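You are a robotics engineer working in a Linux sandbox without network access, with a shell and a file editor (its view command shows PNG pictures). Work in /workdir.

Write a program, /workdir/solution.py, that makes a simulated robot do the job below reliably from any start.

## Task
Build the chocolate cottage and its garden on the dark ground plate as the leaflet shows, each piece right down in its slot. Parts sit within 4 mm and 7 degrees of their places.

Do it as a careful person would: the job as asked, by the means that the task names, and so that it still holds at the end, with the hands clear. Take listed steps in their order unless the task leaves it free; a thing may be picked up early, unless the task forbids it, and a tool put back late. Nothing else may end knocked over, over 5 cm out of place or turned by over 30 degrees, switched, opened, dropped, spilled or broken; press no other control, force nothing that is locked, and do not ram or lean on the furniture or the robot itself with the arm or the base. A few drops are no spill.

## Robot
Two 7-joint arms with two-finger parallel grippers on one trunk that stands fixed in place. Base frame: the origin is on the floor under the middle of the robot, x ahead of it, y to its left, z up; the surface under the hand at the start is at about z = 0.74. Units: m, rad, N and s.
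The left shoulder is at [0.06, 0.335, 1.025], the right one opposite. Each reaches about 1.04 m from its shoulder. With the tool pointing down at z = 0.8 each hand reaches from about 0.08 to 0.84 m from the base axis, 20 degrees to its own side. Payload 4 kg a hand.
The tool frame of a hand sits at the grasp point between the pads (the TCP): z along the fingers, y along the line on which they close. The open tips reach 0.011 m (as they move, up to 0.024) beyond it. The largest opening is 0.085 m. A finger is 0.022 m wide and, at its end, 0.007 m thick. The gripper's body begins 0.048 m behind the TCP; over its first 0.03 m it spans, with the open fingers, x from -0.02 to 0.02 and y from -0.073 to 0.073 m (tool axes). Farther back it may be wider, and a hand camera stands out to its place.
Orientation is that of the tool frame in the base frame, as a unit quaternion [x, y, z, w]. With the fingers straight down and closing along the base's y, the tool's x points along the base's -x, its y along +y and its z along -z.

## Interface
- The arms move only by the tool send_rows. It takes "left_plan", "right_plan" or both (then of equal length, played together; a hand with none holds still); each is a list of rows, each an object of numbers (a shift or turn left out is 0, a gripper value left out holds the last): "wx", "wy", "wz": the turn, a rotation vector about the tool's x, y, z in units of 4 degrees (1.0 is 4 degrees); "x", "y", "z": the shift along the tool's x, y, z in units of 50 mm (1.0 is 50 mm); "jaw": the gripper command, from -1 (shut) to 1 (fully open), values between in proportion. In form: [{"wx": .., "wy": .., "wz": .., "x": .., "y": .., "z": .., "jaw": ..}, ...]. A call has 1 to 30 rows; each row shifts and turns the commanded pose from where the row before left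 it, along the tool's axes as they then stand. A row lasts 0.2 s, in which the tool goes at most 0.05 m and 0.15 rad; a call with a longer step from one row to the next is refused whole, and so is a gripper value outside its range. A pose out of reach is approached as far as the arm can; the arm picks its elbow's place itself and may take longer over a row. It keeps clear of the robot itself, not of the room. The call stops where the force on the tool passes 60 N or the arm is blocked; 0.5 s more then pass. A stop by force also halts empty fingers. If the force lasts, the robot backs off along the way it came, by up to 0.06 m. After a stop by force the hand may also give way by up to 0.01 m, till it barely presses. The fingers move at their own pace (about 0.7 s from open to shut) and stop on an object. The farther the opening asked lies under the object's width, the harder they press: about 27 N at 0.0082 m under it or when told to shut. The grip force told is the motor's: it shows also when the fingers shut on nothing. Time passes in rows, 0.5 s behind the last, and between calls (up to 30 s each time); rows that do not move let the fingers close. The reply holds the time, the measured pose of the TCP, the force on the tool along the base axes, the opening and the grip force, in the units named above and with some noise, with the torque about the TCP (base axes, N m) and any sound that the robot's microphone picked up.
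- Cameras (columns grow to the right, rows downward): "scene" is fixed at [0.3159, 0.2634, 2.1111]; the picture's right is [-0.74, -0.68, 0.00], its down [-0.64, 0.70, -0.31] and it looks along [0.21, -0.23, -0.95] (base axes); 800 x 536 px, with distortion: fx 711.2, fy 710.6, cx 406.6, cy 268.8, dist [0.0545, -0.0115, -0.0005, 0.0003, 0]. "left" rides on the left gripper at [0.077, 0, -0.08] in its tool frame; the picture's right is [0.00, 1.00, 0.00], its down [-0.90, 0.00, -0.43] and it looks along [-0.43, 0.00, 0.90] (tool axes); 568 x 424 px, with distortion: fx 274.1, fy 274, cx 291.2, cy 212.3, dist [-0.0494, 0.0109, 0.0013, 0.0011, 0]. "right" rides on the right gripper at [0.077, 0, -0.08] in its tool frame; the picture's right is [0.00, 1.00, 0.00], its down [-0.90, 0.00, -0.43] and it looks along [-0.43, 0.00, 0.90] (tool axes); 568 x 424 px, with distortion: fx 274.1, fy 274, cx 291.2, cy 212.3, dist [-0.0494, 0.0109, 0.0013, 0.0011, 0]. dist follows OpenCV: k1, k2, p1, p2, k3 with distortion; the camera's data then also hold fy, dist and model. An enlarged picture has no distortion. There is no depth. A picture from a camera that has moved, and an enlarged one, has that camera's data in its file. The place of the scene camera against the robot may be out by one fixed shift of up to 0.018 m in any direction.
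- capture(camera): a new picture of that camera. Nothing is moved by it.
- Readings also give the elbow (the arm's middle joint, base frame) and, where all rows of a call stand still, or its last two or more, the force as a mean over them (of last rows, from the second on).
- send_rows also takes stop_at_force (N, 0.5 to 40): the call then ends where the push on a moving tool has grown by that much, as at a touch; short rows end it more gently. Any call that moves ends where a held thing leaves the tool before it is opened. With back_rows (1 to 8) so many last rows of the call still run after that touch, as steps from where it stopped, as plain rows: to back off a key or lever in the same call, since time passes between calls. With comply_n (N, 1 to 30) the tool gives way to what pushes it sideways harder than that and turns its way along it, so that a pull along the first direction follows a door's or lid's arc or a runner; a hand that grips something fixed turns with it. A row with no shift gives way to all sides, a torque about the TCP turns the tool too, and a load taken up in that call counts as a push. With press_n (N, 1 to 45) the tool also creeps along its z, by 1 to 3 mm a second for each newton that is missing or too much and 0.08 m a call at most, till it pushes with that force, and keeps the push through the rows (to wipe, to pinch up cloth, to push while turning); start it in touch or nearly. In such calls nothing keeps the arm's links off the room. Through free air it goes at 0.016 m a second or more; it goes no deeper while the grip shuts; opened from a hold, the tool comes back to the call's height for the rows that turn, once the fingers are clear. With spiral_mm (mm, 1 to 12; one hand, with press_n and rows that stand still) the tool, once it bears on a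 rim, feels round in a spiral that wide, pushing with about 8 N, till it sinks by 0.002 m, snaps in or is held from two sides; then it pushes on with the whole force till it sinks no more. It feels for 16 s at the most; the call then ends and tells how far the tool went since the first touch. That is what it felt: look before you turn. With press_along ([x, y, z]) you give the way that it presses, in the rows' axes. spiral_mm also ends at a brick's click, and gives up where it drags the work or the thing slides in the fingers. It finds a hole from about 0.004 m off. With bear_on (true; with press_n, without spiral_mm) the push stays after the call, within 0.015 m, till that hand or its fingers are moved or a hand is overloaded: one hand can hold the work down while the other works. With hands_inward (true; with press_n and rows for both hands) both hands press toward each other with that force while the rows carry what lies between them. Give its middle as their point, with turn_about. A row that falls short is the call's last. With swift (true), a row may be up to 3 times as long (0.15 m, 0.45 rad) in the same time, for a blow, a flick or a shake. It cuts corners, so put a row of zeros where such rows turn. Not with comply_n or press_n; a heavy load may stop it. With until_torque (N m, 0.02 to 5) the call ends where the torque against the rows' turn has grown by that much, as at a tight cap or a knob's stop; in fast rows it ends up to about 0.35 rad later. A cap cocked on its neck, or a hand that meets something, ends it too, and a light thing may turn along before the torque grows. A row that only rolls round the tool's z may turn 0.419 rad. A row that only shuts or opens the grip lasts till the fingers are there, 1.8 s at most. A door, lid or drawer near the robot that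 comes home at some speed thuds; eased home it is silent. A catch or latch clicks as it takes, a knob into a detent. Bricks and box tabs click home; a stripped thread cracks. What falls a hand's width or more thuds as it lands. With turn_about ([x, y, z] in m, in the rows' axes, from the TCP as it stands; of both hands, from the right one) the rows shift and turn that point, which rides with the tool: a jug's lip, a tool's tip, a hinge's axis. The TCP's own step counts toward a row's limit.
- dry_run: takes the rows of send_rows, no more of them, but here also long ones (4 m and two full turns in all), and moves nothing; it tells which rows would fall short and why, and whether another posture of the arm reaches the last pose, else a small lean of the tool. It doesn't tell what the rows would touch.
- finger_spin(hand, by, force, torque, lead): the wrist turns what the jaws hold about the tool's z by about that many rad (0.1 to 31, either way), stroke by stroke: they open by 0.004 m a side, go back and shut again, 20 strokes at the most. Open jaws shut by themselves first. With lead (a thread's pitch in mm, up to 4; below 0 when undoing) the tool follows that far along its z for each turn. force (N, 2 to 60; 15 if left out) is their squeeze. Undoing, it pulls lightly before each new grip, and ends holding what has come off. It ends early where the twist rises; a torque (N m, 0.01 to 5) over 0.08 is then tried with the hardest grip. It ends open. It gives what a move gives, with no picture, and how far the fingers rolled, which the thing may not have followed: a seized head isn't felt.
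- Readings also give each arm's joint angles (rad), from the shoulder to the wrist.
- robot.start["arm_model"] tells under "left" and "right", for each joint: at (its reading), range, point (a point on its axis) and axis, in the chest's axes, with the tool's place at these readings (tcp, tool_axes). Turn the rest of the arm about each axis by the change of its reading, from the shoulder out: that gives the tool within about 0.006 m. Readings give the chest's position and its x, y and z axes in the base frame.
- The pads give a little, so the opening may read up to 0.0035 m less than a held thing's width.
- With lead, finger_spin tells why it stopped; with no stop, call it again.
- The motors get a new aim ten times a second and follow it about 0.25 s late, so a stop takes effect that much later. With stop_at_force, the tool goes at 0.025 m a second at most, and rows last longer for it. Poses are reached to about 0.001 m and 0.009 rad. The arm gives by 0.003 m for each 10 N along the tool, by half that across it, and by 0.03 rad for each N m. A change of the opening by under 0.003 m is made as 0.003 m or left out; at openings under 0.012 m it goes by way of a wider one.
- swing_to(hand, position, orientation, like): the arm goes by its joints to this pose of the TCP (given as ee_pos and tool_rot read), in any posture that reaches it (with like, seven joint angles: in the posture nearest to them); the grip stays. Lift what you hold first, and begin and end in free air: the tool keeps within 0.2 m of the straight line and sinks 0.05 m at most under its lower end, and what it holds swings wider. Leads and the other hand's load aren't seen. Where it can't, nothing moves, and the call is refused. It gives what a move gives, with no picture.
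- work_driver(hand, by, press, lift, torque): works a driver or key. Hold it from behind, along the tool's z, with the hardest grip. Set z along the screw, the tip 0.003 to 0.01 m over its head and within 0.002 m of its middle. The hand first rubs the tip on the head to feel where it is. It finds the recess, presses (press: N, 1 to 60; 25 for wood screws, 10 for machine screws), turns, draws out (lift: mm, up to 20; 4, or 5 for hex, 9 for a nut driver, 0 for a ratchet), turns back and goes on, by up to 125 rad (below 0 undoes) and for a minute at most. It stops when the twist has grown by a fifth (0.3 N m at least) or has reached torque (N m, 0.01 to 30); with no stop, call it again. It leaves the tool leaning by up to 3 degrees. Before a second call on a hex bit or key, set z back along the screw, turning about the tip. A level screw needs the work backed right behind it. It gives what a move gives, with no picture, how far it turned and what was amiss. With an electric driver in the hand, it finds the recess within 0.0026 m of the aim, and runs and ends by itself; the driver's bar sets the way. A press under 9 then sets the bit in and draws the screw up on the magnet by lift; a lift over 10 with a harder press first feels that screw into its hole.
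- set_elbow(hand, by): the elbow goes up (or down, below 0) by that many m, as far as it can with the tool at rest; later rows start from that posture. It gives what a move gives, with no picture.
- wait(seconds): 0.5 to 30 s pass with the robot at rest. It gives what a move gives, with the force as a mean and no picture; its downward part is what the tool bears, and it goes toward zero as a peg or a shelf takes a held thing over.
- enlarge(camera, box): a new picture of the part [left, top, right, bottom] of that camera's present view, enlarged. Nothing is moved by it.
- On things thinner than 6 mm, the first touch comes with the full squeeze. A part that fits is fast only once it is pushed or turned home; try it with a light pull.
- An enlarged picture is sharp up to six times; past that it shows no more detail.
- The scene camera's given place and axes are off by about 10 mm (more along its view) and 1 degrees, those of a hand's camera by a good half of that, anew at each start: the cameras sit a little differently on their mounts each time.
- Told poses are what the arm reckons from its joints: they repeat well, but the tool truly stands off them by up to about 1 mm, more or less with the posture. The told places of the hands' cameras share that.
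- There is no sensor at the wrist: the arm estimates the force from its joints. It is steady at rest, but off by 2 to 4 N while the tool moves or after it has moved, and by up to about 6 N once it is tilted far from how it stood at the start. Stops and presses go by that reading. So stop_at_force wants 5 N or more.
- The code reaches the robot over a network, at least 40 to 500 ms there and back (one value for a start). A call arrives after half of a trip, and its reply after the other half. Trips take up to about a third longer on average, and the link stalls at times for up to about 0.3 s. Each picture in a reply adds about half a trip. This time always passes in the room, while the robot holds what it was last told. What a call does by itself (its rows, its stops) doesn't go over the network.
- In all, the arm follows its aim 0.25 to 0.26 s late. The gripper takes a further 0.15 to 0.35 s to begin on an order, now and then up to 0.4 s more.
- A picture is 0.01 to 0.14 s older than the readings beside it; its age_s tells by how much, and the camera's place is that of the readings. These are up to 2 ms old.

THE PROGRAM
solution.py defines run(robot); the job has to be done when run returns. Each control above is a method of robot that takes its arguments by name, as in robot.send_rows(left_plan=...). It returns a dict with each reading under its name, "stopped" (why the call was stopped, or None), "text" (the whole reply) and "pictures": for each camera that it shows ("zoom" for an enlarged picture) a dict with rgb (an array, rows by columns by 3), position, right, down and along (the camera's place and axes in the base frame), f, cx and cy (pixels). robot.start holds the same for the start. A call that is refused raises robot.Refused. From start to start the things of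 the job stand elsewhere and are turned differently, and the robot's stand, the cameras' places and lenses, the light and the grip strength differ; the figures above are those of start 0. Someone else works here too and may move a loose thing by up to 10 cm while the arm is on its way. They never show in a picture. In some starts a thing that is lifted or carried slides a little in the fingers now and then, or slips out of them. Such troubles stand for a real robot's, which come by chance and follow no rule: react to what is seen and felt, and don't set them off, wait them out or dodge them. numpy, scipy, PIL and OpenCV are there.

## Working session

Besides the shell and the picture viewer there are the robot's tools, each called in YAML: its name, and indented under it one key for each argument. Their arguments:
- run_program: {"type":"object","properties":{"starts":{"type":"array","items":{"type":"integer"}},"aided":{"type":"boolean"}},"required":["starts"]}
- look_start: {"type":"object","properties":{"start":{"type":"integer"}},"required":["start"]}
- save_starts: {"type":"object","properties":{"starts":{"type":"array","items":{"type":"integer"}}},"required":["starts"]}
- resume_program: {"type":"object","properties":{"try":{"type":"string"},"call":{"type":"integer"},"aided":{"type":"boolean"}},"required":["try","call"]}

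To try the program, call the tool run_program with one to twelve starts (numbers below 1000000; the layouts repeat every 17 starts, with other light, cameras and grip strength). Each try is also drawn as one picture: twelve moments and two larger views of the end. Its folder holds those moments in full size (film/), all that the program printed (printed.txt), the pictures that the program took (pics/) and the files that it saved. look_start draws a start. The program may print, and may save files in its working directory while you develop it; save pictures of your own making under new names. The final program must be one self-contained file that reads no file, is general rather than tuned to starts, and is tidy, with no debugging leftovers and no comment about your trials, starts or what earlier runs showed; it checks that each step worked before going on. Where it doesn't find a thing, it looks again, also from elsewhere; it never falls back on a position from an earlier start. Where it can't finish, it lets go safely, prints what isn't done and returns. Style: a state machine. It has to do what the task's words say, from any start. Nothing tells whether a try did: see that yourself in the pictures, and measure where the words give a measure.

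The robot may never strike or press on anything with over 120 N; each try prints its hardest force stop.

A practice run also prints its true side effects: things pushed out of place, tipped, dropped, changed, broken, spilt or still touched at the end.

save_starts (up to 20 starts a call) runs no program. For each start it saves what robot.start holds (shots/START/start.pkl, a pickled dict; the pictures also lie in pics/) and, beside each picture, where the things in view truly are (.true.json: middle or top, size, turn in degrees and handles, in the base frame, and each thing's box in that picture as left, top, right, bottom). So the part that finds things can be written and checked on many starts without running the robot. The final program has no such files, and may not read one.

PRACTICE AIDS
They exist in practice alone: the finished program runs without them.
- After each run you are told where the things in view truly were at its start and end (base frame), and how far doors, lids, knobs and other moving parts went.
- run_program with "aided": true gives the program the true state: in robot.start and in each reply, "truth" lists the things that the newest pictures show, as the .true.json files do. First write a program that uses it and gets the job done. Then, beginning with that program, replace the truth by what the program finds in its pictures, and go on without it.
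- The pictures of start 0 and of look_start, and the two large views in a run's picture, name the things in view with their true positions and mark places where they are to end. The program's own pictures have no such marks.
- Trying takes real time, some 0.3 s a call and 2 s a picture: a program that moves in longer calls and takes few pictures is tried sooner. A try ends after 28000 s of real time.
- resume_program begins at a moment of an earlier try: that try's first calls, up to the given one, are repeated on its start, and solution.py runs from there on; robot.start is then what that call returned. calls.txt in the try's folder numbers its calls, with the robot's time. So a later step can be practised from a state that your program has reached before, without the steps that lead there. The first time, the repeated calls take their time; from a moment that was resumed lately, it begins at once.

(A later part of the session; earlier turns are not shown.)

```bash
cd /workdir; cat src/c_arm.py src/e_rig.py
```

```text
# ---------------------------------------------------------------- the arms' kinematics

class Kinematics:
    """One arm, from the model in the start reading."""

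    def __init__(self, hand, start):
        model = start["arm_model"][hand]
        chest = pose(np.array(start["chest axes"]).T, start["chest position"])
        self.side = SIDE[hand]
        self.at, self.limits = np.array(model["at"]), np.array(model["range"])
        self.points, self.axes = apply(chest, np.array(model["point"])), unit(np.array(model["axis"]) @ chest[:3, :3].T)
        self.tool = chest @ pose(Rotation.from_matrix(np.array(model["tool_axes"]).T).as_matrix(), model["tcp"])
        self.shoulder = self.points[1]
        self.span = np.linalg.norm(np.diff(self.points[[1, 3, 5]], axis=0), axis=1).sum()
        self.cross = np.array([np.cross(np.eye(3), a) for a in self.axes])
        self.shunned = []
        self.resting = self.postures([pose(np.diag([-1.0, 1, -1]), (0.4, 0.4 * self.side, 1.02))])[0][1][0]

    def forward(self, q):
        """Tool poses, joint points and joint axes for a batch of postures."""
        q = np.atleast_2d(q) - self.at
        rot, offset = np.tile(np.eye(3), (len(q), 1, 1)), np.zeros((len(q), 3))
        points, axes = [], []
        for K, point, axis, angle in zip(self.cross, self.points, self.axes, q.T[:, :, None, None]):
            points.append(rot @ point + offset)
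            axes.append(rot @ axis)
            rot = rot @ (np.eye(3) + np.sin(angle) * K + (1 - np.cos(angle)) * (K @ K))
            offset = points[-1] - rot @ point
        tools = np.tile(np.eye(4), (len(q), 1, 1))
        tools[:, :3, :3], tools[:, :3, 3] = rot @ self.tool[:3, :3], rot @ self.tool[:3, 3] + offset
        return tools, np.stack(points, 1), np.stack(axes, 1)

    def spare_reach(self, tools):
        """By how much the wrist stays inside the arm's span at these tool poses."""
        wrists = tools[..., :3, 3] - WRIST_BACK * tools[..., :3, 2]
        return self.span - np.linalg.norm(wrists - self.shoulder, axis=-1)

    def solve(self, target, seeds, rounds=30):
        """The postures, one from each seed that gets there, with the tool at the target, or each at its own."""
        q = np.array(np.atleast_2d(seeds), float)
        for _ in range(rounds):
            tools, points, axes = self.forward(q)
            error = np.c_[target[..., :3, 3] - tools[:, :3, 3],
                          0.3 * Rotation.from_matrix(target[..., :3, :3] @ tools[:, :3, :3].transpose(0, 2, 1)).as_rotvec()]
            there = np.linalg.norm(error, axis=1) < 0.5 * MM
            if there.all():
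                break
            J = np.concatenate([np.cross(axes, tools[:, None, :3, 3] - points), 0.3 * axes], axis=2)
            step = (J @ np.linalg.solve(J.transpose(0, 2, 1) @ J + 1e-4 * np.eye(6), error[:, :, None]))[..., 0]
            q += step / np.maximum(1, np.abs(step).max(1, keepdims=True) / 0.5)
        return q[there]

    def strain(self, q):
        """How awkward each posture is; infinite at a joint's end, with the wrist flipped or with the elbow low."""
        q = np.atleast_2d(q)
        room = np.minimum(q - self.limits[:, 0], self.limits[:, 1] - q)
        elbow = self.forward(q)[1][:, 3] - self.shoulder
        cost = (np.maximum(0.6 - room, 0) ** 2).sum(1) * 4 + np.maximum(0.55 - q[:, 5], 0) ** 2 * 12
        cost += 4 * np.maximum(0.04 - self.side * elbow[:, 1], 0) + 3 * np.maximum(0.2 - elbow[:, 2], 0)
        cost += sum(1.2 * (np.abs(q - shunned).max(1) < 0.25) for shunned in self.shunned)
        return np.where((room.min(1) > 0.13) & (q[:, 5] > 0.15) & (elbow[:, 2] > 0.02), cost, np.inf)

    def postures(self, path):
        """Postures at the path's first pose from which the arm can follow it, the easiest first, with their strain."""
        seeds = [(out, 0.7, swivel, 1.3, roll, 1.1, wrist) for out, swivel in ((0.3, 0), (0, -0.6), (-0.3, -1.2))
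                 for roll in (-0.6, 1.2) for wrist in (-2, 0, 2)]
        found = []
        starts = (self.solve(path[0], seeds) + np.pi) % (2 * np.pi) - np.pi
        starts = starts[np.unique(np.round(starts / 0.15), axis=0, return_index=True)[1]] if len(starts) else starts
        for q in starts[np.argsort(self.strain(starts))][:6] if len(starts) else ():
            track = [q]
            for target in path[1:]:
                track += list(self.solve(target, track[-1]))
            strain = self.strain(np.array(track)).max()
            if len(track) == len(path) and np.isfinite(strain):
                found.append((strain, np.array(track)))
        return sorted(found, key=lambda entry: entry[0])

    def rest(self, wrist):
        """The posture in which the arm is out of the way, with this angle of its last joint."""
        return np.r_[self.resting[:6], np.clip(wrist, -2.4, 2.4)]

    def bones(self, q):
        """Points along the arm from the shoulder to the wrist, for a batch of postures."""
        joints = self.forward(q)[1][:, [1, 3, 5]]
        return np.vstack([(joints[:, :2] * (1 - share) + joints[:, 1:] * share).reshape(-1, 3) for share in np.linspace(0, 1, 8)])

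    def limbs(self, q):
        """Upper arm, forearm and wrist as things."""
        tools, points, _ = self.forward(q)
        joints = list(points[0, [1, 3, 5]]) + [apply(tools[0], -0.24 * Z)]
        return [Thing(limb_shape(round(np.linalg.norm(b - a) / MM, -1)), pose(aimed(b - a, X + Y + Z), a))
                for a, b in zip(joints, joints[1:])]


# ---------------------------------------------------------------- the robot

# Doubts about a held piece's known place, in the tool's axes: once it was seen there, as gripped, and after slides.
SLIPS = [(0, (0.3, 0.2, 0.3, 0.25, 0.3, 0.25), 0), (0.07, (1.3, 0.6, 1.3, 0.6, 1.3, 0.6), 0), (0.14, (3, 0.8, 3, 1, 5, 1), 0),
         *((0.21, (8, 1, 8, 2, 14, 2), degrees) for degrees in (0, 25, -25, 50, -50))]
FAINT_GRIP, GENTLE_GRIP = 0.35, 1.1     # N: a soft piece is felt at all, and is held well enough
FIRM_GRIP = 18                          # N: two such grips together do not yet dent chocolate
FULL_SQUEEZE = 8.2                      # so many mm under a thing's width, the jaws press with all their strength


class Setback(Exception):
    """A step did not work out."""


class Refusal(Setback):
    """The robot refused a call."""


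def camera_pose(picture):
    axes = np.c_[picture["right"], picture["down"], picture["along"]]
    return pose(Rotation.from_matrix(axes).as_matrix(), picture["position"])


class Rig:
    """The robot with its latest readings."""

    def __init__(self, robot):
        self.robot, self.reading = robot, robot.start

    def call(self, control, **arguments):
        try:
            reply = getattr(self.robot, control)(**arguments)
        except self.robot.Refused as refusal:
            raise Refusal(f"{control} was refused: {refusal}")
        if "left_ee_pos" in reply:
            self.reading = reply
        return reply


class Arm:
    """One arm with its hand, its camera and what it holds."""

    def __init__(self, rig, hand):
        self.rig, self.hand, self.side = rig, hand, SIDE[hand]
        self.model = Kinematics(hand, rig.reading)
        first = rig.reading["pictures"][hand]
        self.lens = first["f"], np.array([first["cx"], first["cy"]]), np.array(first["rgb"].shape[1::-1])
        self.nominal = inv(pose(self.model.tool[:3, :3], self.read("ee_pos"))) @ camera_pose(first)
        self.mount, self.station = Frame(self.nominal), Frame(self.tool)
        self.load, self.width, self.slips, self.asked = None, 0, SLIPS, FULL_OPENING
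        self.way_out, self.firm_squeeze = None, FULL_SQUEEZE

    def read(self, name):
        return np.array(self.rig.reading[f"{self.hand}_{name}"], float)

    @property
    def tool(self):
        return pose(Rotation.from_quat(self.read("tool_rot")).as_matrix(), self.read("ee_pos"))

    @property
    def opening(self):
        return float(self.read("opening"))

    @property
    def joints(self):
        return self.read("joint angles")

    @property
    def body(self):
        """The hand, the limbs and the load as things."""
        return [Thing(hand_at(self.opening), self.tool)] + self.model.limbs(self.joints) + [self.load] * bool(self.load)

    @property
    def outline(self):
        """Points of the hand and its load, in the tool's frame."""
        hand = hand_at(self.opening)
        load = [apply(self.load.local, self.load.shape.skin[::2])] if self.load else []
        return np.vstack([hand.corners, hand.skin[::4]] + load)

    @property
    def envelope(self):
        """The outline, with the load also as it may come to hang."""
        return np.vstack([self.outline] + ([sway(self.load.shape, self.load.local, self.width)] if self.load else []))

    def forearm_at(self, tool):
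        """About where the forearm and the wrist would be with the tool at a pose near this one."""
        return [Thing(limb.shape, tool @ inv(self.tool) @ limb.pose) for limb in self.model.limbs(self.joints)[1:]]

    def stand_at(self, tool):
        self.station = Frame(tool)
        if self.load:
            self.load.parent = self.station

    def told(self, tool):
        """The pose to ask for, so that the tool comes to this one as the last fit has it."""
        return self.tool @ inv(self.station.local) @ tool

    def move(self, control, **arguments):
        """Gives the reason if the robot stopped short."""
        stopped = self.rig.call(control, **arguments)["stopped"]
        self.stand_at(self.tool)
        if self.load and not self.load.kind.soft and not self.holds(self.load.kind):
            raise Setback(f"the {self.load.kind.name} slipped out of the {self.hand} hand")
        return stopped

    def follow(self, poses, **options):
        rows = []
        for A, B in zip([self.tool] + poses, poses):
            step = untwist(inv(A) @ B) / np.repeat([0.05, 4 * DEG], 3)
            rows.append(dict(zip(("x", "y", "z", "wx", "wy", "wz"), map(float, step))))
        for first in range(0, len(rows), 30):
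            stopped = self.move("send_rows", **{self.hand + "_plan": rows[first:first + 30]}, **options)
            if stopped:
                return stopped
        return None

    def go(self, *targets, pace=0.03, **options):
        """Goes straight through the targets, where nothing should be in the way."""
        legs = [line(A, B, pace) for A, B in zip((self.tool,) + targets, targets) if not np.allclose(A, B)]
        stopped = self.follow(sum(legs, []), **options)
        if stopped:
            raise Setback(f"the {self.hand} arm was stopped: {stopped}")

    def settle(self, target, within=0.7 * MM, tries=2):
        for _ in range(tries):
            distance, angle = gap(self.tool, target)
            if distance > within or angle > 0.6 * DEG:
                self.go(blend(self.tool, target, 0.8), pace=4 * MM)

    def withdraw(self):
        """Leaves a narrow place by its way out: an empty hand steps back by so much, then it rises to such a height."""
        if self.way_out:
            back, top = self.way_out
            self.way_out = 0, top
            off = self.tool @ shift(-Z * (0 if self.load else back))
            rise = max(top - off[2, 3], 0)
            self.go(off, raised(off, min(rise, 0.02)), pace=6 * MM)
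            if rise > 0.02:
                self.go(raised(off, rise))
            self.way_out = None

    def swing(self, target, posture):
        stopped = self.move("swing_to", hand=self.hand, position=target[:3, 3].tolist(), like=posture.tolist(),
                            orientation=Rotation.from_matrix(target[:3, :3]).as_quat().tolist())
        if stopped:
            raise Setback(f"the {self.hand} arm was stopped: {stopped}")

    def set_jaws(self, opening):
        opening = float(np.clip(opening, 0, FULL_OPENING))
        if opening != self.asked:
            self.asked = opening
            self.move("send_rows", **{self.hand + "_plan": [{"jaw": 2 * opening / FULL_OPENING - 1}]})

    def pressure(self):
        """The grip force, as the mean of a few readings."""
        return np.mean([self.rig.call("wait", seconds=0.5)[f"{self.hand}_gripper_force"] for _ in range(3)])

    def gauge_jaws(self):
        """Shuts the empty jaws to learn their strength."""
        self.set_jaws(0)
        self.firm_squeeze = FULL_SQUEEZE * FIRM_GRIP / max(self.pressure(), FIRM_GRIP)
        self.set_jaws(FULL_OPENING)

    def holds(self, kind):
        return self.pressure() > FAINT_GRIP if kind.soft else self.opening > self.asked + 0.6 * MM

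    def grip(self, piece, way):
        for count, squeeze in enumerate(piece.kind.squeezes or [self.firm_squeeze]):
            if count:
                self.set_jaws(way.width + 2 * RELEASE_GAP)
            self.set_jaws(way.width - squeeze * MM)
            if piece.kind.soft and self.pressure() > GENTLE_GRIP:
                break
        if not self.holds(piece.kind) or self.opening > way.width + 2.5 * MM:
            found = self.opening
            self.set_jaws(way.width + 2 * PICK_GAP)
            raise Setback(f"the jaws closed to {found / MM:.1f} mm on the {piece.kind.name}")
        piece.put(self.station.pose @ inv(way.grip), self.station)
        self.load, self.width, self.slips = piece, way.width, SLIPS[1:]
        self.note_grip()

    def note_grip(self):
        """Takes the load's present place as the one from which it may slide, and turn about the pads."""
        self.load.free(np.zeros(6), inv(self.load.local) @ pad_middle(self.width))

    def let_go(self, gap_):
        self.load = None
        self.set_jaws(self.width + 2 * gap_)

    def set_down(self, tool):
        """Lowers the load till it touches, about at this pose of the tool, and lets it go."""
        piece = self.load
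        self.go(raised(tool, self.tool[2, 3] - tool[2, 3]))
        self.follow(line(self.tool, raised(tool, 0.012), 4 * MM) + line(raised(tool, 0.012), raised(
            tool, -3 * MM * (not piece.kind.soft)), 2 * MM), stop_at_force=6)
        piece.put(piece.pose)
        self.let_go(PICK_GAP)

    def sight(self, tool, things, zoom=1):
        """What the camera would see with the tool at this pose."""
        return Sight(*(zoom * v for v in self.lens), Frame(tool), self.mount, things)

    def view(self, things, around=None):
        """A new picture; given points, it is enlarged as far as it still shows them."""
        sight = self.sight(self.tool, things)
        pixels = np.clip(sight.project(around)[0], 0, sight.size) if around is not None else np.array([(0, 0), sight.size])
        half = sight.size / 2 * max(0.18, (np.ptp(pixels, axis=0) / sight.size).max())
        if half[0] > 0.43 * sight.size[0]:
            picture = self.rig.call("capture", camera=self.hand)["pictures"][self.hand]
        else:
            middle = np.clip((pixels.min(0) + pixels.max(0)) / 2, half, sight.size - half)
            box_ = np.r_[middle - half, middle + half].round().tolist()
            picture = self.rig.call("enlarge", camera=self.hand, box=box_)["pictures"]["zoom"]
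        self.stand_at(camera_pose(picture) @ inv(self.nominal))
        return View(picture, self.station, self.mount, things)
```

```bash
cd /workdir; cat src/d_vision.py src/d_vision2.py src/d_vision3.py
```

```text
# ---------------------------------------------------------------- fitting models to the edges in pictures

TONES = np.array([(3, 0, 1 / 3), (-3, -3, 1 / 3), (0, 3, 1 / 3)])     # from log colour to two hues and the brightness
DARKNESS = 12                                                         # added to colours before their log is taken


class Sight:
    """A pinhole camera on its mount at a station of the tool, with the things that it may show."""

    def __init__(self, f, centre, size, station, mount, things):
        self.f, self.centre, self.size = float(f), np.array(centre, float), np.array(size)
        self.station, self.mount, self.things = station, mount, things

    @property
    def pose(self):
        return self.station.local @ self.mount.local

    def project(self, points):
        local = apply(inv(self.pose), points)
        return self.f * local[..., :2] / np.maximum(local[..., 2:], 1e-3) + self.centre, local[..., 2]

    def rays(self, pixels):
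        flat = (np.atleast_2d(pixels) - self.centre) / self.f
        return unit(np.c_[flat, np.ones(len(flat))]) @ self.pose[:3, :3].T

    def shows(self, pixels, margin=3):
        return ((pixels >= margin) & (pixels < self.size - 1 - margin)).all(-1)


class View(Sight):
    """A sight with its picture, freed of distortion."""

    def __init__(self, picture, station, mount, things):
        self.rgb = np.asarray(picture["rgb"], np.float32)[..., :3]
        super().__init__(picture["f"], (picture["cx"], picture["cy"]), self.rgb.shape[1::-1], station, mount, things)
        if picture.get("dist") is not None:
            lens = np.array([[self.f, 0, self.centre[0]], [0, picture["fy"], self.centre[1]], [0, 0, 1]])
            plain = lens.copy()
            plain[1, 1] = self.f
            self.rgb = cv2.undistort(self.rgb, lens, np.asarray(picture["dist"], float), None, plain)

    def sample(self, pixels):
        pixels = pixels.astype(np.float32)
        return cv2.remap(self.rgb, pixels[..., 0], pixels[..., 1], cv2.INTER_LINEAR, borderMode=cv2.BORDER_REPLICATE)


def outline_points(sight, thing, spacing=7):
    """Points along the thing's outlines and creases that face the camera, with their directions in the picture."""
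    T = thing.pose
    a, b, n1, n2 = thing.shape.edges.transpose(1, 0, 2)
    to_eye = apply(inv(T), sight.pose[:3, 3]) - a
    front1, front2 = (n1 * to_eye).sum(1) > 0, (n2 * to_eye).sum(1) > 0
    chosen = (front1 != front2) | (front1 & ((n1 * n2).sum(1) < 0.6))
    a, b = apply(T, a[chosen]), apply(T, b[chosen])
    (pa, da), (pb, db) = sight.project(a), sight.project(b)
    length = np.where(np.minimum(da, db) > 0.02, np.linalg.norm(pb - pa, axis=1), 0)
    counts = np.where(length > 2.5, np.clip(length // spacing, 1, 150), 0).astype(int)
    edge = np.repeat(np.arange(len(a)), counts)
    share = (np.arange(len(edge)) - np.repeat(np.cumsum(counts) - counts, counts) + 0.5) / counts[edge]
    points, along = a[edge] + (b - a)[edge] * share[:, None], unit(pb - pa)[edge]
    inside = sight.shows(sight.project(points)[0], 4)
    return points[inside], along[inside]


class Trace:
    """The edges of some things that a sight should show, and what its picture shows across each of them."""

    def __init__(self, sight, traced):
        self.sight, self.traced, eye = sight, traced, sight.pose[:3, 3]
        outlines = [outline_points(sight, thing) for thing in traced]
        points, along = (np.vstack(v) for v in zip(*outlines))
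        owner = np.repeat(np.arange(len(traced)), [len(p) for p, _ in outlines])
        pixels, across = sight.project(points)[0], along[:, ::-1] * [-1, 1]
        rays = sight.rays(np.vstack([pixels + aside * across for aside in (0, -0.9, 0.9, -3.2, 3.2)]))
        things = traced + [thing for thing in sight.things if thing not in traced]
        depth, colour, normal = [np.split(v, 5) for v in cast(things, eye, rays)]
        seen = depth[0] > np.linalg.norm(points - eye, axis=1) - 0.25 * MM
        contrast = np.log((PALETTE[colour[2]] + DARKNESS) / (PALETTE[colour[1]] + DARKNESS)) @ TONES
        jump = np.abs(np.minimum(depth[1], 9) - np.minimum(depth[2], 9)) > 6 * MM
        plain = contrast.any(1) & (colour[1] == colour[3]) & (colour[2] == colour[4])
        keep = seen & (contrast.any(1) | jump | ((normal[1] * normal[2]).sum(1) < 0.6))
        self.points, self.owner, self.pixels, self.along, self.across, self.contrast, self.plain = (
            v[keep] for v in (points, owner, pixels, along, across, contrast, plain))
        self.per_mm = sight.f * MM / sight.project(self.points)[1]
        self.noise = np.hypot(0.5, 0.12 * self.per_mm)

    def rates(self, frames):
        """By how many pixels each edge moves across itself for a change of each frame."""
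        sight = self.sight
        aside = ((self.pixels - sight.centre) * self.across).sum(1) / sight.f
        pull = (np.c_[self.across, -aside] * (self.per_mm / MM)[:, None]) @ sight.pose[:3, :3].T
        columns = []
        for frame in frames:
            riding = np.array([frame in thing.chain for thing in self.traced], float)[self.owner]
            T = (sight.pose if frame is sight.mount else frame.pose) @ frame.pivot
            rates = np.c_[pull @ T[:3, :3], np.cross(self.points - T[:3, 3], pull) @ T[:3, :3]]
            columns.append(rates * (riding - (frame in (sight.station, sight.mount)))[:, None])
        return np.hstack(columns)

    def scan(self, reach):
        """Strength (0 to 1, at peaks only) and exact offset of the picture's edges across each model edge."""
        steps = np.arange(-reach - 3, reach + 4)
        ray = self.pixels[:, None] + steps[None, :, None] * self.across[:, None]
        profile = np.mean([self.sight.sample(ray + k * self.along[:, None]) for k in (-2, -1, 0, 1, 2)], axis=0)
        smooth, gradient = gaussian_filter1d(profile, 1.0, axis=1) + DARKNESS, gaussian_filter1d(profile, 1.0, axis=1, order=1)
        slope, level = (gradient / smooth) @ TONES, smooth.mean(2)
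        hue_step, light_step = np.linalg.norm(self.contrast[:, :2], axis=1, keepdims=True), self.contrast[:, 2:]
        hue = (slope[..., :2] * unit(self.contrast[:, None, :2])).sum(2)
        light = np.where(np.abs(light_step) > 0.7, slope[..., 2] * np.sign(light_step), np.abs(slope[..., 2]))
        trust = hue_step / (hue_step + np.abs(light_step) + 0.15)       # shadows change the light, but not the hue
        rise = trust * hue + (1 - trust) * np.where(trust > 0.7, np.minimum(light, 3 * hue), light)
        faint = np.maximum(0.06 * (trust * hue_step + (1 - trust) * np.abs(light_step)), 0.012 + 2.5 / level)
        before, here, after = (np.linalg.norm(gradient[:, k:k - 6], axis=2) for k in (2, 3, 4))
        peak = (here >= before) & (here > after) & (rise[:, 3:-3] > 0) & self.sight.shows(ray[:, 3:-3], 1)
        strength = np.where(peak, (rise ** 2 / (rise ** 2 + faint ** 2))[:, 3:-3], 0)
        fine = np.where(peak, (before - after) / np.minimum(2 * (before - 2 * here + after), -1e-6), 0)
        return strength * np.where(self.plain, 1, 0.5)[:, None], steps[3:-3] + fine


def trace_all(views, traced):
    return [trace for trace in (Trace(view, traced) for view in views) if len(trace.points)]


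def best_step(rates, strength, now, spread):
    """Cross-entropy search for the change that lays the most model edges on edges of the pictures."""
    rng = np.random.default_rng(0)
    some = rng.permutation(len(rates))[:600]
    rates, strength = rates[some], strength[some]
    rows, reach = np.arange(len(rates)), strength.shape[1] // 2
    best, centre, root = np.zeros(len(now)), np.zeros(len(now)), np.diag(1.3 * spread)
    offsets = np.arange(2 * reach + 1)
    for _ in range(6):
        blur = max(1.2, 0.22 * np.median(np.linalg.norm(rates @ root, axis=1)))
        kernel = np.exp(-0.5 * (np.subtract.outer(offsets, offsets) / blur) ** 2)
        table = np.zeros((len(rates), 2 * reach + 3), np.float32)
        for k in offsets:
            table[:, k + 1] = (strength * kernel[k]).max(1)
        tries = np.vstack([best, centre + rng.standard_normal((1200, len(now))) @ root.T])
        cells = np.clip(np.rint(tries @ rates.T).astype(int) + reach + 1, 0, 2 * reach + 2)
        score = table[rows, cells].mean(1) - 0.002 * (((tries + now) / spread) ** 2).sum(1)
        elite = tries[np.argsort(-score)[:50]]
        best, centre = elite[0], elite[:15].mean(0)
        root = np.linalg.cholesky(np.cov(elite.T) + np.diag((0.02 * spread) ** 2))
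    return best


def fit(views, frames, traced, searches=1, rounds=2):
    """Changes the freed frames till the traced things lie on the pictures' edges: by wide searches, then finely."""
    spread = np.concatenate([frame.spread for frame in frames])
    for wide in [True] * searches + [False] * rounds:
        traces = trace_all(views, traced)
        if not traces:
            return
        rates, noise = np.vstack([t.rates(frames) for t in traces]), np.concatenate([t.noise for t in traces])
        reach = int(np.clip(3 * np.percentile(np.linalg.norm(rates * spread, axis=1), 90), 8, 80)) if wide else 8
        strength, offset = (np.vstack(v) for v in zip(*[t.scan(reach) for t in traces]))
        now = np.concatenate([frame.change for frame in frames])
        step = best_step(rates, strength, now, spread) if wide else np.zeros(len(now))
        for slack in (5, 3.5, 2.5, 2, 1.5, 1.5):
            miss = offset - (rates @ step)[:, None]
            belief = strength * np.exp(-0.5 * (miss / (slack * noise)[:, None]) ** 2)
            pick = np.arange(len(rates)), belief.argmax(1)
            weighted = rates.T * (belief[pick] / (3 * noise) ** 2)
            step = np.linalg.solve(weighted @ rates + np.diag(spread ** -2.0), weighted @ offset[pick] - now / spread ** 2)
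        for frame, change in zip(frames, step.reshape(-1, 6)):
            frame.change = frame.change + change


def agreement(views, traced):
    """The share of the things' plain colour edges that the pictures show, and how many there should be."""
    hits = []
    for trace in trace_all(views, traced):
        strength, offset = trace.scan(5)
        close = np.abs(offset) < (1.2 + 0.35 * trace.per_mm)[:, None]
        hits += list(((strength * close).max(1) > 0.3)[trace.plain])
    return (float(np.mean(hits)) if hits else 0.0), len(hits)


def support(views, traced):
    """The agreement, which counts for less where few edges show."""
    share, count = agreement(views, traced)
    return share * min(count / 20, 1)


def refind(views, thing, doubts):
    """Fits a freed thing under ever wider doubts (price, spread, turn about y); gives the price of the one borne out."""
    verdicts, base = [], thing.base
    for price, spread, degrees in doubts:
        if not verdicts or max(verdict[0] for verdict in verdicts) < 0.93 - price:
            thing.base, thing.change = base @ thing.pivot @ turn(Y, degrees) @ inv(thing.pivot), np.zeros(6)
            fit(views, [thing.allow(spread)], [thing], searches=1 + (price > 0.1) + (price > 0.2))
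            share = support(views, [thing])
            if not verdicts or share > 0.5 + price:
                verdicts.append((share - price, price, thing.base, thing.change, thing.spread))
    _, price, thing.base, thing.change, thing.spread = max(verdicts, key=lambda verdict: verdict[0])
    return price


def exposure(sight, things):
    """The share of the things' edges that nothing else hides."""
    bare = Sight(sight.f, sight.centre, sight.size, sight.station, sight.mount, [])
    return len(Trace(sight, things).points) / max(len(Trace(bare, things).points), 1)


def information(sight, thing):
    """How much a sight would tell about the freed thing's pose."""
    trace = Trace(sight, [thing])
    rates = trace.rates([thing])
    weight = np.clip(np.linalg.norm(trace.contrast, axis=1), 0.05, np.where(trace.plain, 1, 0.3))
    return (rates.T * weight / (3 * trace.noise) ** 2) @ rates


# ---------------------------------------------------------------- finding things by their colours

BENCH = np.array([(0.42, -0.72), (1.06, 0.72)])
SHADES = [COLOUR_ID[name] for name in ("dark", "milk", "black", "slot")]


def tones(rgb):
    """Two hues and the brightness, on log scales."""
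    rgb = np.log(np.concatenate([rgb, rgb.mean(-1, keepdims=True)], axis=-1) + 4)
    return np.stack([rgb[..., 0] - rgb[..., 1], rgb[..., 2] - rgb[..., 1], rgb[..., 3]], axis=-1)


def unlikeness(seen, colour):
    """How unlike a colour of the palette these tones are; shade and paleness count for little."""
    known = tones(PALETTE[colour])
    off, strength, way = seen - known, np.hypot(*known[:2]), unit(known[:2] + 1e-6)
    grain = 0.015 + 0.01 * np.exp(np.log(PALETTE[0, 0]) - seen[..., 2])
    along, across = grain + 0.22 * strength, grain + 0.06 * strength
    light = off[..., 2] / np.where(off[..., 2] < 0, 0.5, 0.28)
    return ((off[..., :2] @ way / along) ** 2 + (off[..., :2] @ (way[::-1] * (1, -1)) / across) ** 2 + light ** 2
            + 2 * np.log(along * across / 0.025 ** 2))


@lru_cache(maxsize=4)
def colour_classes(view):
    """For each pixel the nearest colour of the palette, judged against the bright grey of the table."""
    seen = tones(cv2.GaussianBlur(view.rgb, (0, 0), 0.9))
    bright = seen[seen[..., 2] > np.percentile(seen[..., 2], 97) - 0.5]
    grey = bright[np.argsort(np.hypot(*bright[:, :2].T))[:len(bright) // 2]]
    seen += tones(PALETTE[0]) - np.median(grey, axis=0)
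    colours = np.array([colour for name, colour in COLOUR_ID.items() if name not in ("robot", "slot")])
    return colours[np.argmin([unlikeness(seen, colour) for colour in colours], axis=0)]


def draw(sight, things, shrink=1):
    """The things' colours as the sight would show them, -1 elsewhere."""
    canvas = np.full(tuple(-(-sight.size[::-1] // shrink)), -1, np.int16)
    to_camera, patches = inv(sight.pose), []
    for thing in things:
        T = thing.pose
        for s in thing.shape.bulk:
            local = apply(to_camera @ T, s.points)
            if local[:, 2].min() > 0.01:
                pixels = (sight.f * local[:, :2] / local[:, 2:] + sight.centre) / shrink
                patches.append((apply(T, s.points)[:, 2].max(), s.colour, np.clip(pixels, -4000, 4000)))
    for _, colour, pixels in sorted(patches, key=lambda patch: patch[0]):
        cv2.fillConvexPoly(canvas, cv2.convexHull(np.rint(pixels * 4).astype(np.int32)), colour, cv2.LINE_8, 2)
    return canvas


def on_level(sight, pixel, z):
    eye, ray = sight.pose[:3, 3], sight.rays(np.array(pixel, float))[0]
    return eye + ray * (z - eye[2]) / min(ray[2], -0.05)


def blobs(view, shape):
    """The picture's colour classes, the pixels that known things may account for, and blobs of the shape's colours."""
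    colours = [s.colour for s in sorted(shape.bulk, key=lambda s: -np.prod(s.high - s.low))]
    colours = colours[:1] + [c for c in colours if c != COLOUR_ID["cream"]]
    classes, shades = colour_classes(view), SHADES * (COLOUR_ID["dark"] in colours)
    classes = np.where(np.isin(classes, shades), COLOUR_ID["dark"], classes)
    known = np.isin(draw(view, view.things), colours + shades + [COLOUR_ID["black"], COLOUR_ID["robot"]])
    known = cv2.dilate(known.astype(np.uint8), np.ones((5, 5), np.uint8)) > 0
    wanted = cv2.morphologyEx((np.isin(classes, colours) & ~known).astype(np.uint8), cv2.MORPH_OPEN, np.ones((2, 2), np.uint8))
    _, labels, stats, _ = cv2.connectedComponentsWithStats(wanted)
    hulls = [cv2.convexHull(cv2.findNonZero((labels == k).astype(np.uint8))) for k in np.argsort(-stats[1:, 4])[:25] + 1]
    return classes, known, [cv2.fillConvexPoly(np.zeros(labels.shape, np.uint8), hull, 1) > 0 for hull in hulls]


def guesses(view, kind, level):
    """For each blob that the kind may be, resting as usual on the table, the poses that cover it best; the likeliest first."""
    shape, found = kind.shape, []
    classes, known, areas = blobs(view, shape)
    shrink = 2 if shape.radius > 0.06 else 1
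    classes, shown = classes[::shrink, ::shrink], ~known[::shrink, ::shrink]

    def centre(mask, z):
        moments = cv2.moments(mask.astype(np.uint8))
        return on_level(view, np.array([moments["m10"], moments["m01"]]) / max(moments["m00"], 1) * shrink, z)

    for area in (area[::shrink, ::shrink] & shown for area in areas):
        spot, covers = centre(area, level), []
        if area.sum() < 12 or (spot[:2] < BENCH[0]).any() or (spot[:2] > BENCH[1]).any():
            continue
        for heading in np.arange(0, 360 / kind.turns, 15):
            T = kind.resting(kind.rests[0], heading, level)
            middle = apply(T, shape.middle)
            target = centre(area, middle[2])
            T = shift(target - middle) @ T
            cover = (draw(view, [Thing(shape, T)], shrink) >= 0) & shown
            if not 0.25 < area.sum() / max(cover.sum(), 1) < 3:
                break
            T = shift(target - centre(cover, middle[2])) @ T
            drawn = draw(view, [Thing(shape, T)], shrink)
            cover = (drawn >= 0) & shown
            covers.append((((cover & area).sum() + (cover & (drawn == classes)).sum()) / 2 / (cover | area).sum(), T))
        covers.sort(key=lambda entry: -entry[0])
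        if covers and covers[0][0] > 0.35:
            found.append((covers[0][0], [T for share, T in covers[:6] if share > covers[0][0] - 0.12]))
    return [poses for _, poses in sorted(found, key=lambda entry: -entry[0])]


# ---------------------------------------------------------------- finding a fallen piece, however it lies

STRANGE = 17        # the unlikeness above which a pixel is taken to show something else altogether


class Evidence:
    """How much each pixel of a view speaks for a colour, against the one that the known things would show there."""

    def __init__(self, view, colours):
        self.f, self.centre, self.to_camera = view.f / 2, (view.centre - 0.5) / 2, inv(view.pose)
        self.size = view.size // 2
        seen = tones(cv2.resize(view.rgb[:2 * self.size[1], :2 * self.size[0]], self.size, interpolation=cv2.INTER_AREA))
        rays = view.rays(np.indices(self.size[::-1])[::-1].reshape(2, -1).T * 2 + 0.5)
        depth, expected, _ = (v.reshape(seen.shape[:2] + v.shape[1:]) for v in cast(view.things, view.pose[:3, 3], rays))
        self.depth = (depth.ravel() * (rays @ view.pose[:3, 2])).astype(np.float32)
        plain = ~np.isin(expected, [COLOUR_ID["black"], COLOUR_ID["robot"]])
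        seen = seen - np.median((seen - tones(PALETTE)[expected])[plain if plain.any() else ~plain], axis=0)
        usual = np.full(expected.shape, STRANGE)
        for colour in np.unique(expected):
            near = cv2.dilate((expected == colour).astype(np.uint8), np.ones((3, 3), np.uint8)) > 0
            usual[near] = np.minimum(usual[near], unlikeness(seen[near], colour))
        self.gains = np.zeros((len(PALETTE), usual.size), np.float32)
        for colour in colours:
            self.gains[colour] = np.tanh((usual - unlikeness(seen, colour)) / 4).ravel()

    def at(self, local, colours):
        """The gain at points in the camera's frame, and whether the view shows them at all."""
        depth = np.maximum(local[..., 2], 0.01)
        u, v = (np.rint(self.f * local[..., k] / depth + self.centre[k]).astype(int) for k in (0, 1))
        inside = (u >= 0) & (u < self.size[0]) & (v >= 0) & (v < self.size[1])
        cells = np.where(inside, v * self.size[0] + u, 0)
        shown = inside & (depth < self.depth[cells] + 2 * MM)
        return self.gains[colours, cells] * shown, shown

    def score(self, poses, points, normals, colours):
        """For each pose of the speckle, the gain summed over the area that it would cover."""
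        poses = (self.to_camera @ poses).astype(np.float32)
        local = swept(points.astype(np.float32), poses)
        facing = np.maximum(-(unit(poses[:, :3, 3])[:, None] @ poses[:, :3, :3])[:, 0] @ normals.T, 0)
        return (self.at(local, colours)[0] * facing).mean(1)


def jolted(poses, pivot, sizes, rng):
    """The poses, each shifted and turned about its pivot at random."""
    rots = Rotation.from_rotvec(rng.normal(0, sizes[1], (len(poses), 3))).as_matrix()
    out = poses.copy()
    out[:, :3, :3] = rots @ poses[:, :3, :3]
    out[:, :3, 3] += apply(poses, pivot) - apply(out, pivot) + rng.normal(0, sizes[0], (len(poses), 3))
    return out


def likely_poses(views, kind, low, high):
    """Distinct poses in this box of space at which the kind explains the views' odd colours, the best first."""
    shape, rng = kind.shape, np.random.default_rng(0)
    points, normals, colours = shape.speckle
    evidence = [Evidence(view, np.unique(colours)) for view in views]

    def score(poses, count):
        sunk = np.clip((low[2] - swept(shape.corners[::3], poses)[..., 2].min(1)) / (20 * MM) - 0.1, 0, 1)
        middles = apply(poses, shape.middle)
        outside = np.linalg.norm(middles - np.clip(middles, low, high), axis=1)
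        gains = np.sort([e.score(poses, points[:count], normals[:count], colours[:count]) for e in evidence], axis=0)
        gains[-1] = np.minimum(gains[-1], 3 * gains[-2] + 0.03)      # one view alone does not tell how far a thing is
        return gains.mean(0) - 0.2 * sunk - 5 * outside

    def improve(poses, sizes, count):
        for size in sizes:
            tries = np.concatenate([poses[:, None], jolted(np.repeat(poses, 23, axis=0), shape.middle, (
                size * shape.radius * 0.5, size), rng).reshape(-1, 23, 4, 4)], axis=1)
            scores = score(tries.reshape(-1, 4, 4), count).reshape(len(poses), -1)
            poses = tries[np.arange(len(poses)), scores.argmax(1)]
        kept, cloud = [], swept(points[:60], poses)
        for k in np.argsort(-scores.max(1)):
            alike = swept(points[:60], poses[k] @ kind.symmetries)
            if all(np.linalg.norm(alike - cloud[j], axis=2).mean(1).min() > 0.15 * shape.radius for j in kept):
                kept.append(k)
        return poses[kept]

    spots = rng.uniform(low, high, (300000, 3))
    anchors = rng.integers(len(points), size=len(spots))
    gains, shown = np.sum([e.at(apply(e.to_camera, spots), colours[anchors]) for e in evidence], axis=0)
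    chosen = np.repeat(np.argsort(-gains / (shown + 1.5))[:1500], 8)
    poses = np.tile(np.eye(4), (len(chosen), 1, 1))
    lying = Rotation.from_euler("xz", np.c_[rng.choice((0, 90, 180, 270), len(poses)), rng.uniform(0, 360, len(poses))], True)
    poses[:, :3, :3] = np.where(rng.random((len(poses), 1, 1)) < 0.4, lying.as_matrix(), Rotation.random(len(poses), rng).as_matrix())
    poses[:, :3, 3] = spots[chosen] - np.einsum("kij,kj->ki", poses[:, :3, :3], points[anchors[chosen]])
    poses = improve(poses[np.argsort(-score(poses, 80))[:80]], np.geomspace(0.3, 0.1, 8), 120)[:6]
    flips = [shift(shape.middle) @ turn(axis, degrees) @ shift(-shape.middle) for axis in (X, Y, Z) for degrees in (90, 180, 270)]
    poses = improve(np.array([T @ flip for T in poses for flip in [np.eye(4)] + flips]), np.geomspace(0.2, 0.06, 8), 200)[:12]
    poses = improve(poses, np.geomspace(0.1, 0.015, 16), 500)
    return list(zip(score(poses, 500), poses))
```

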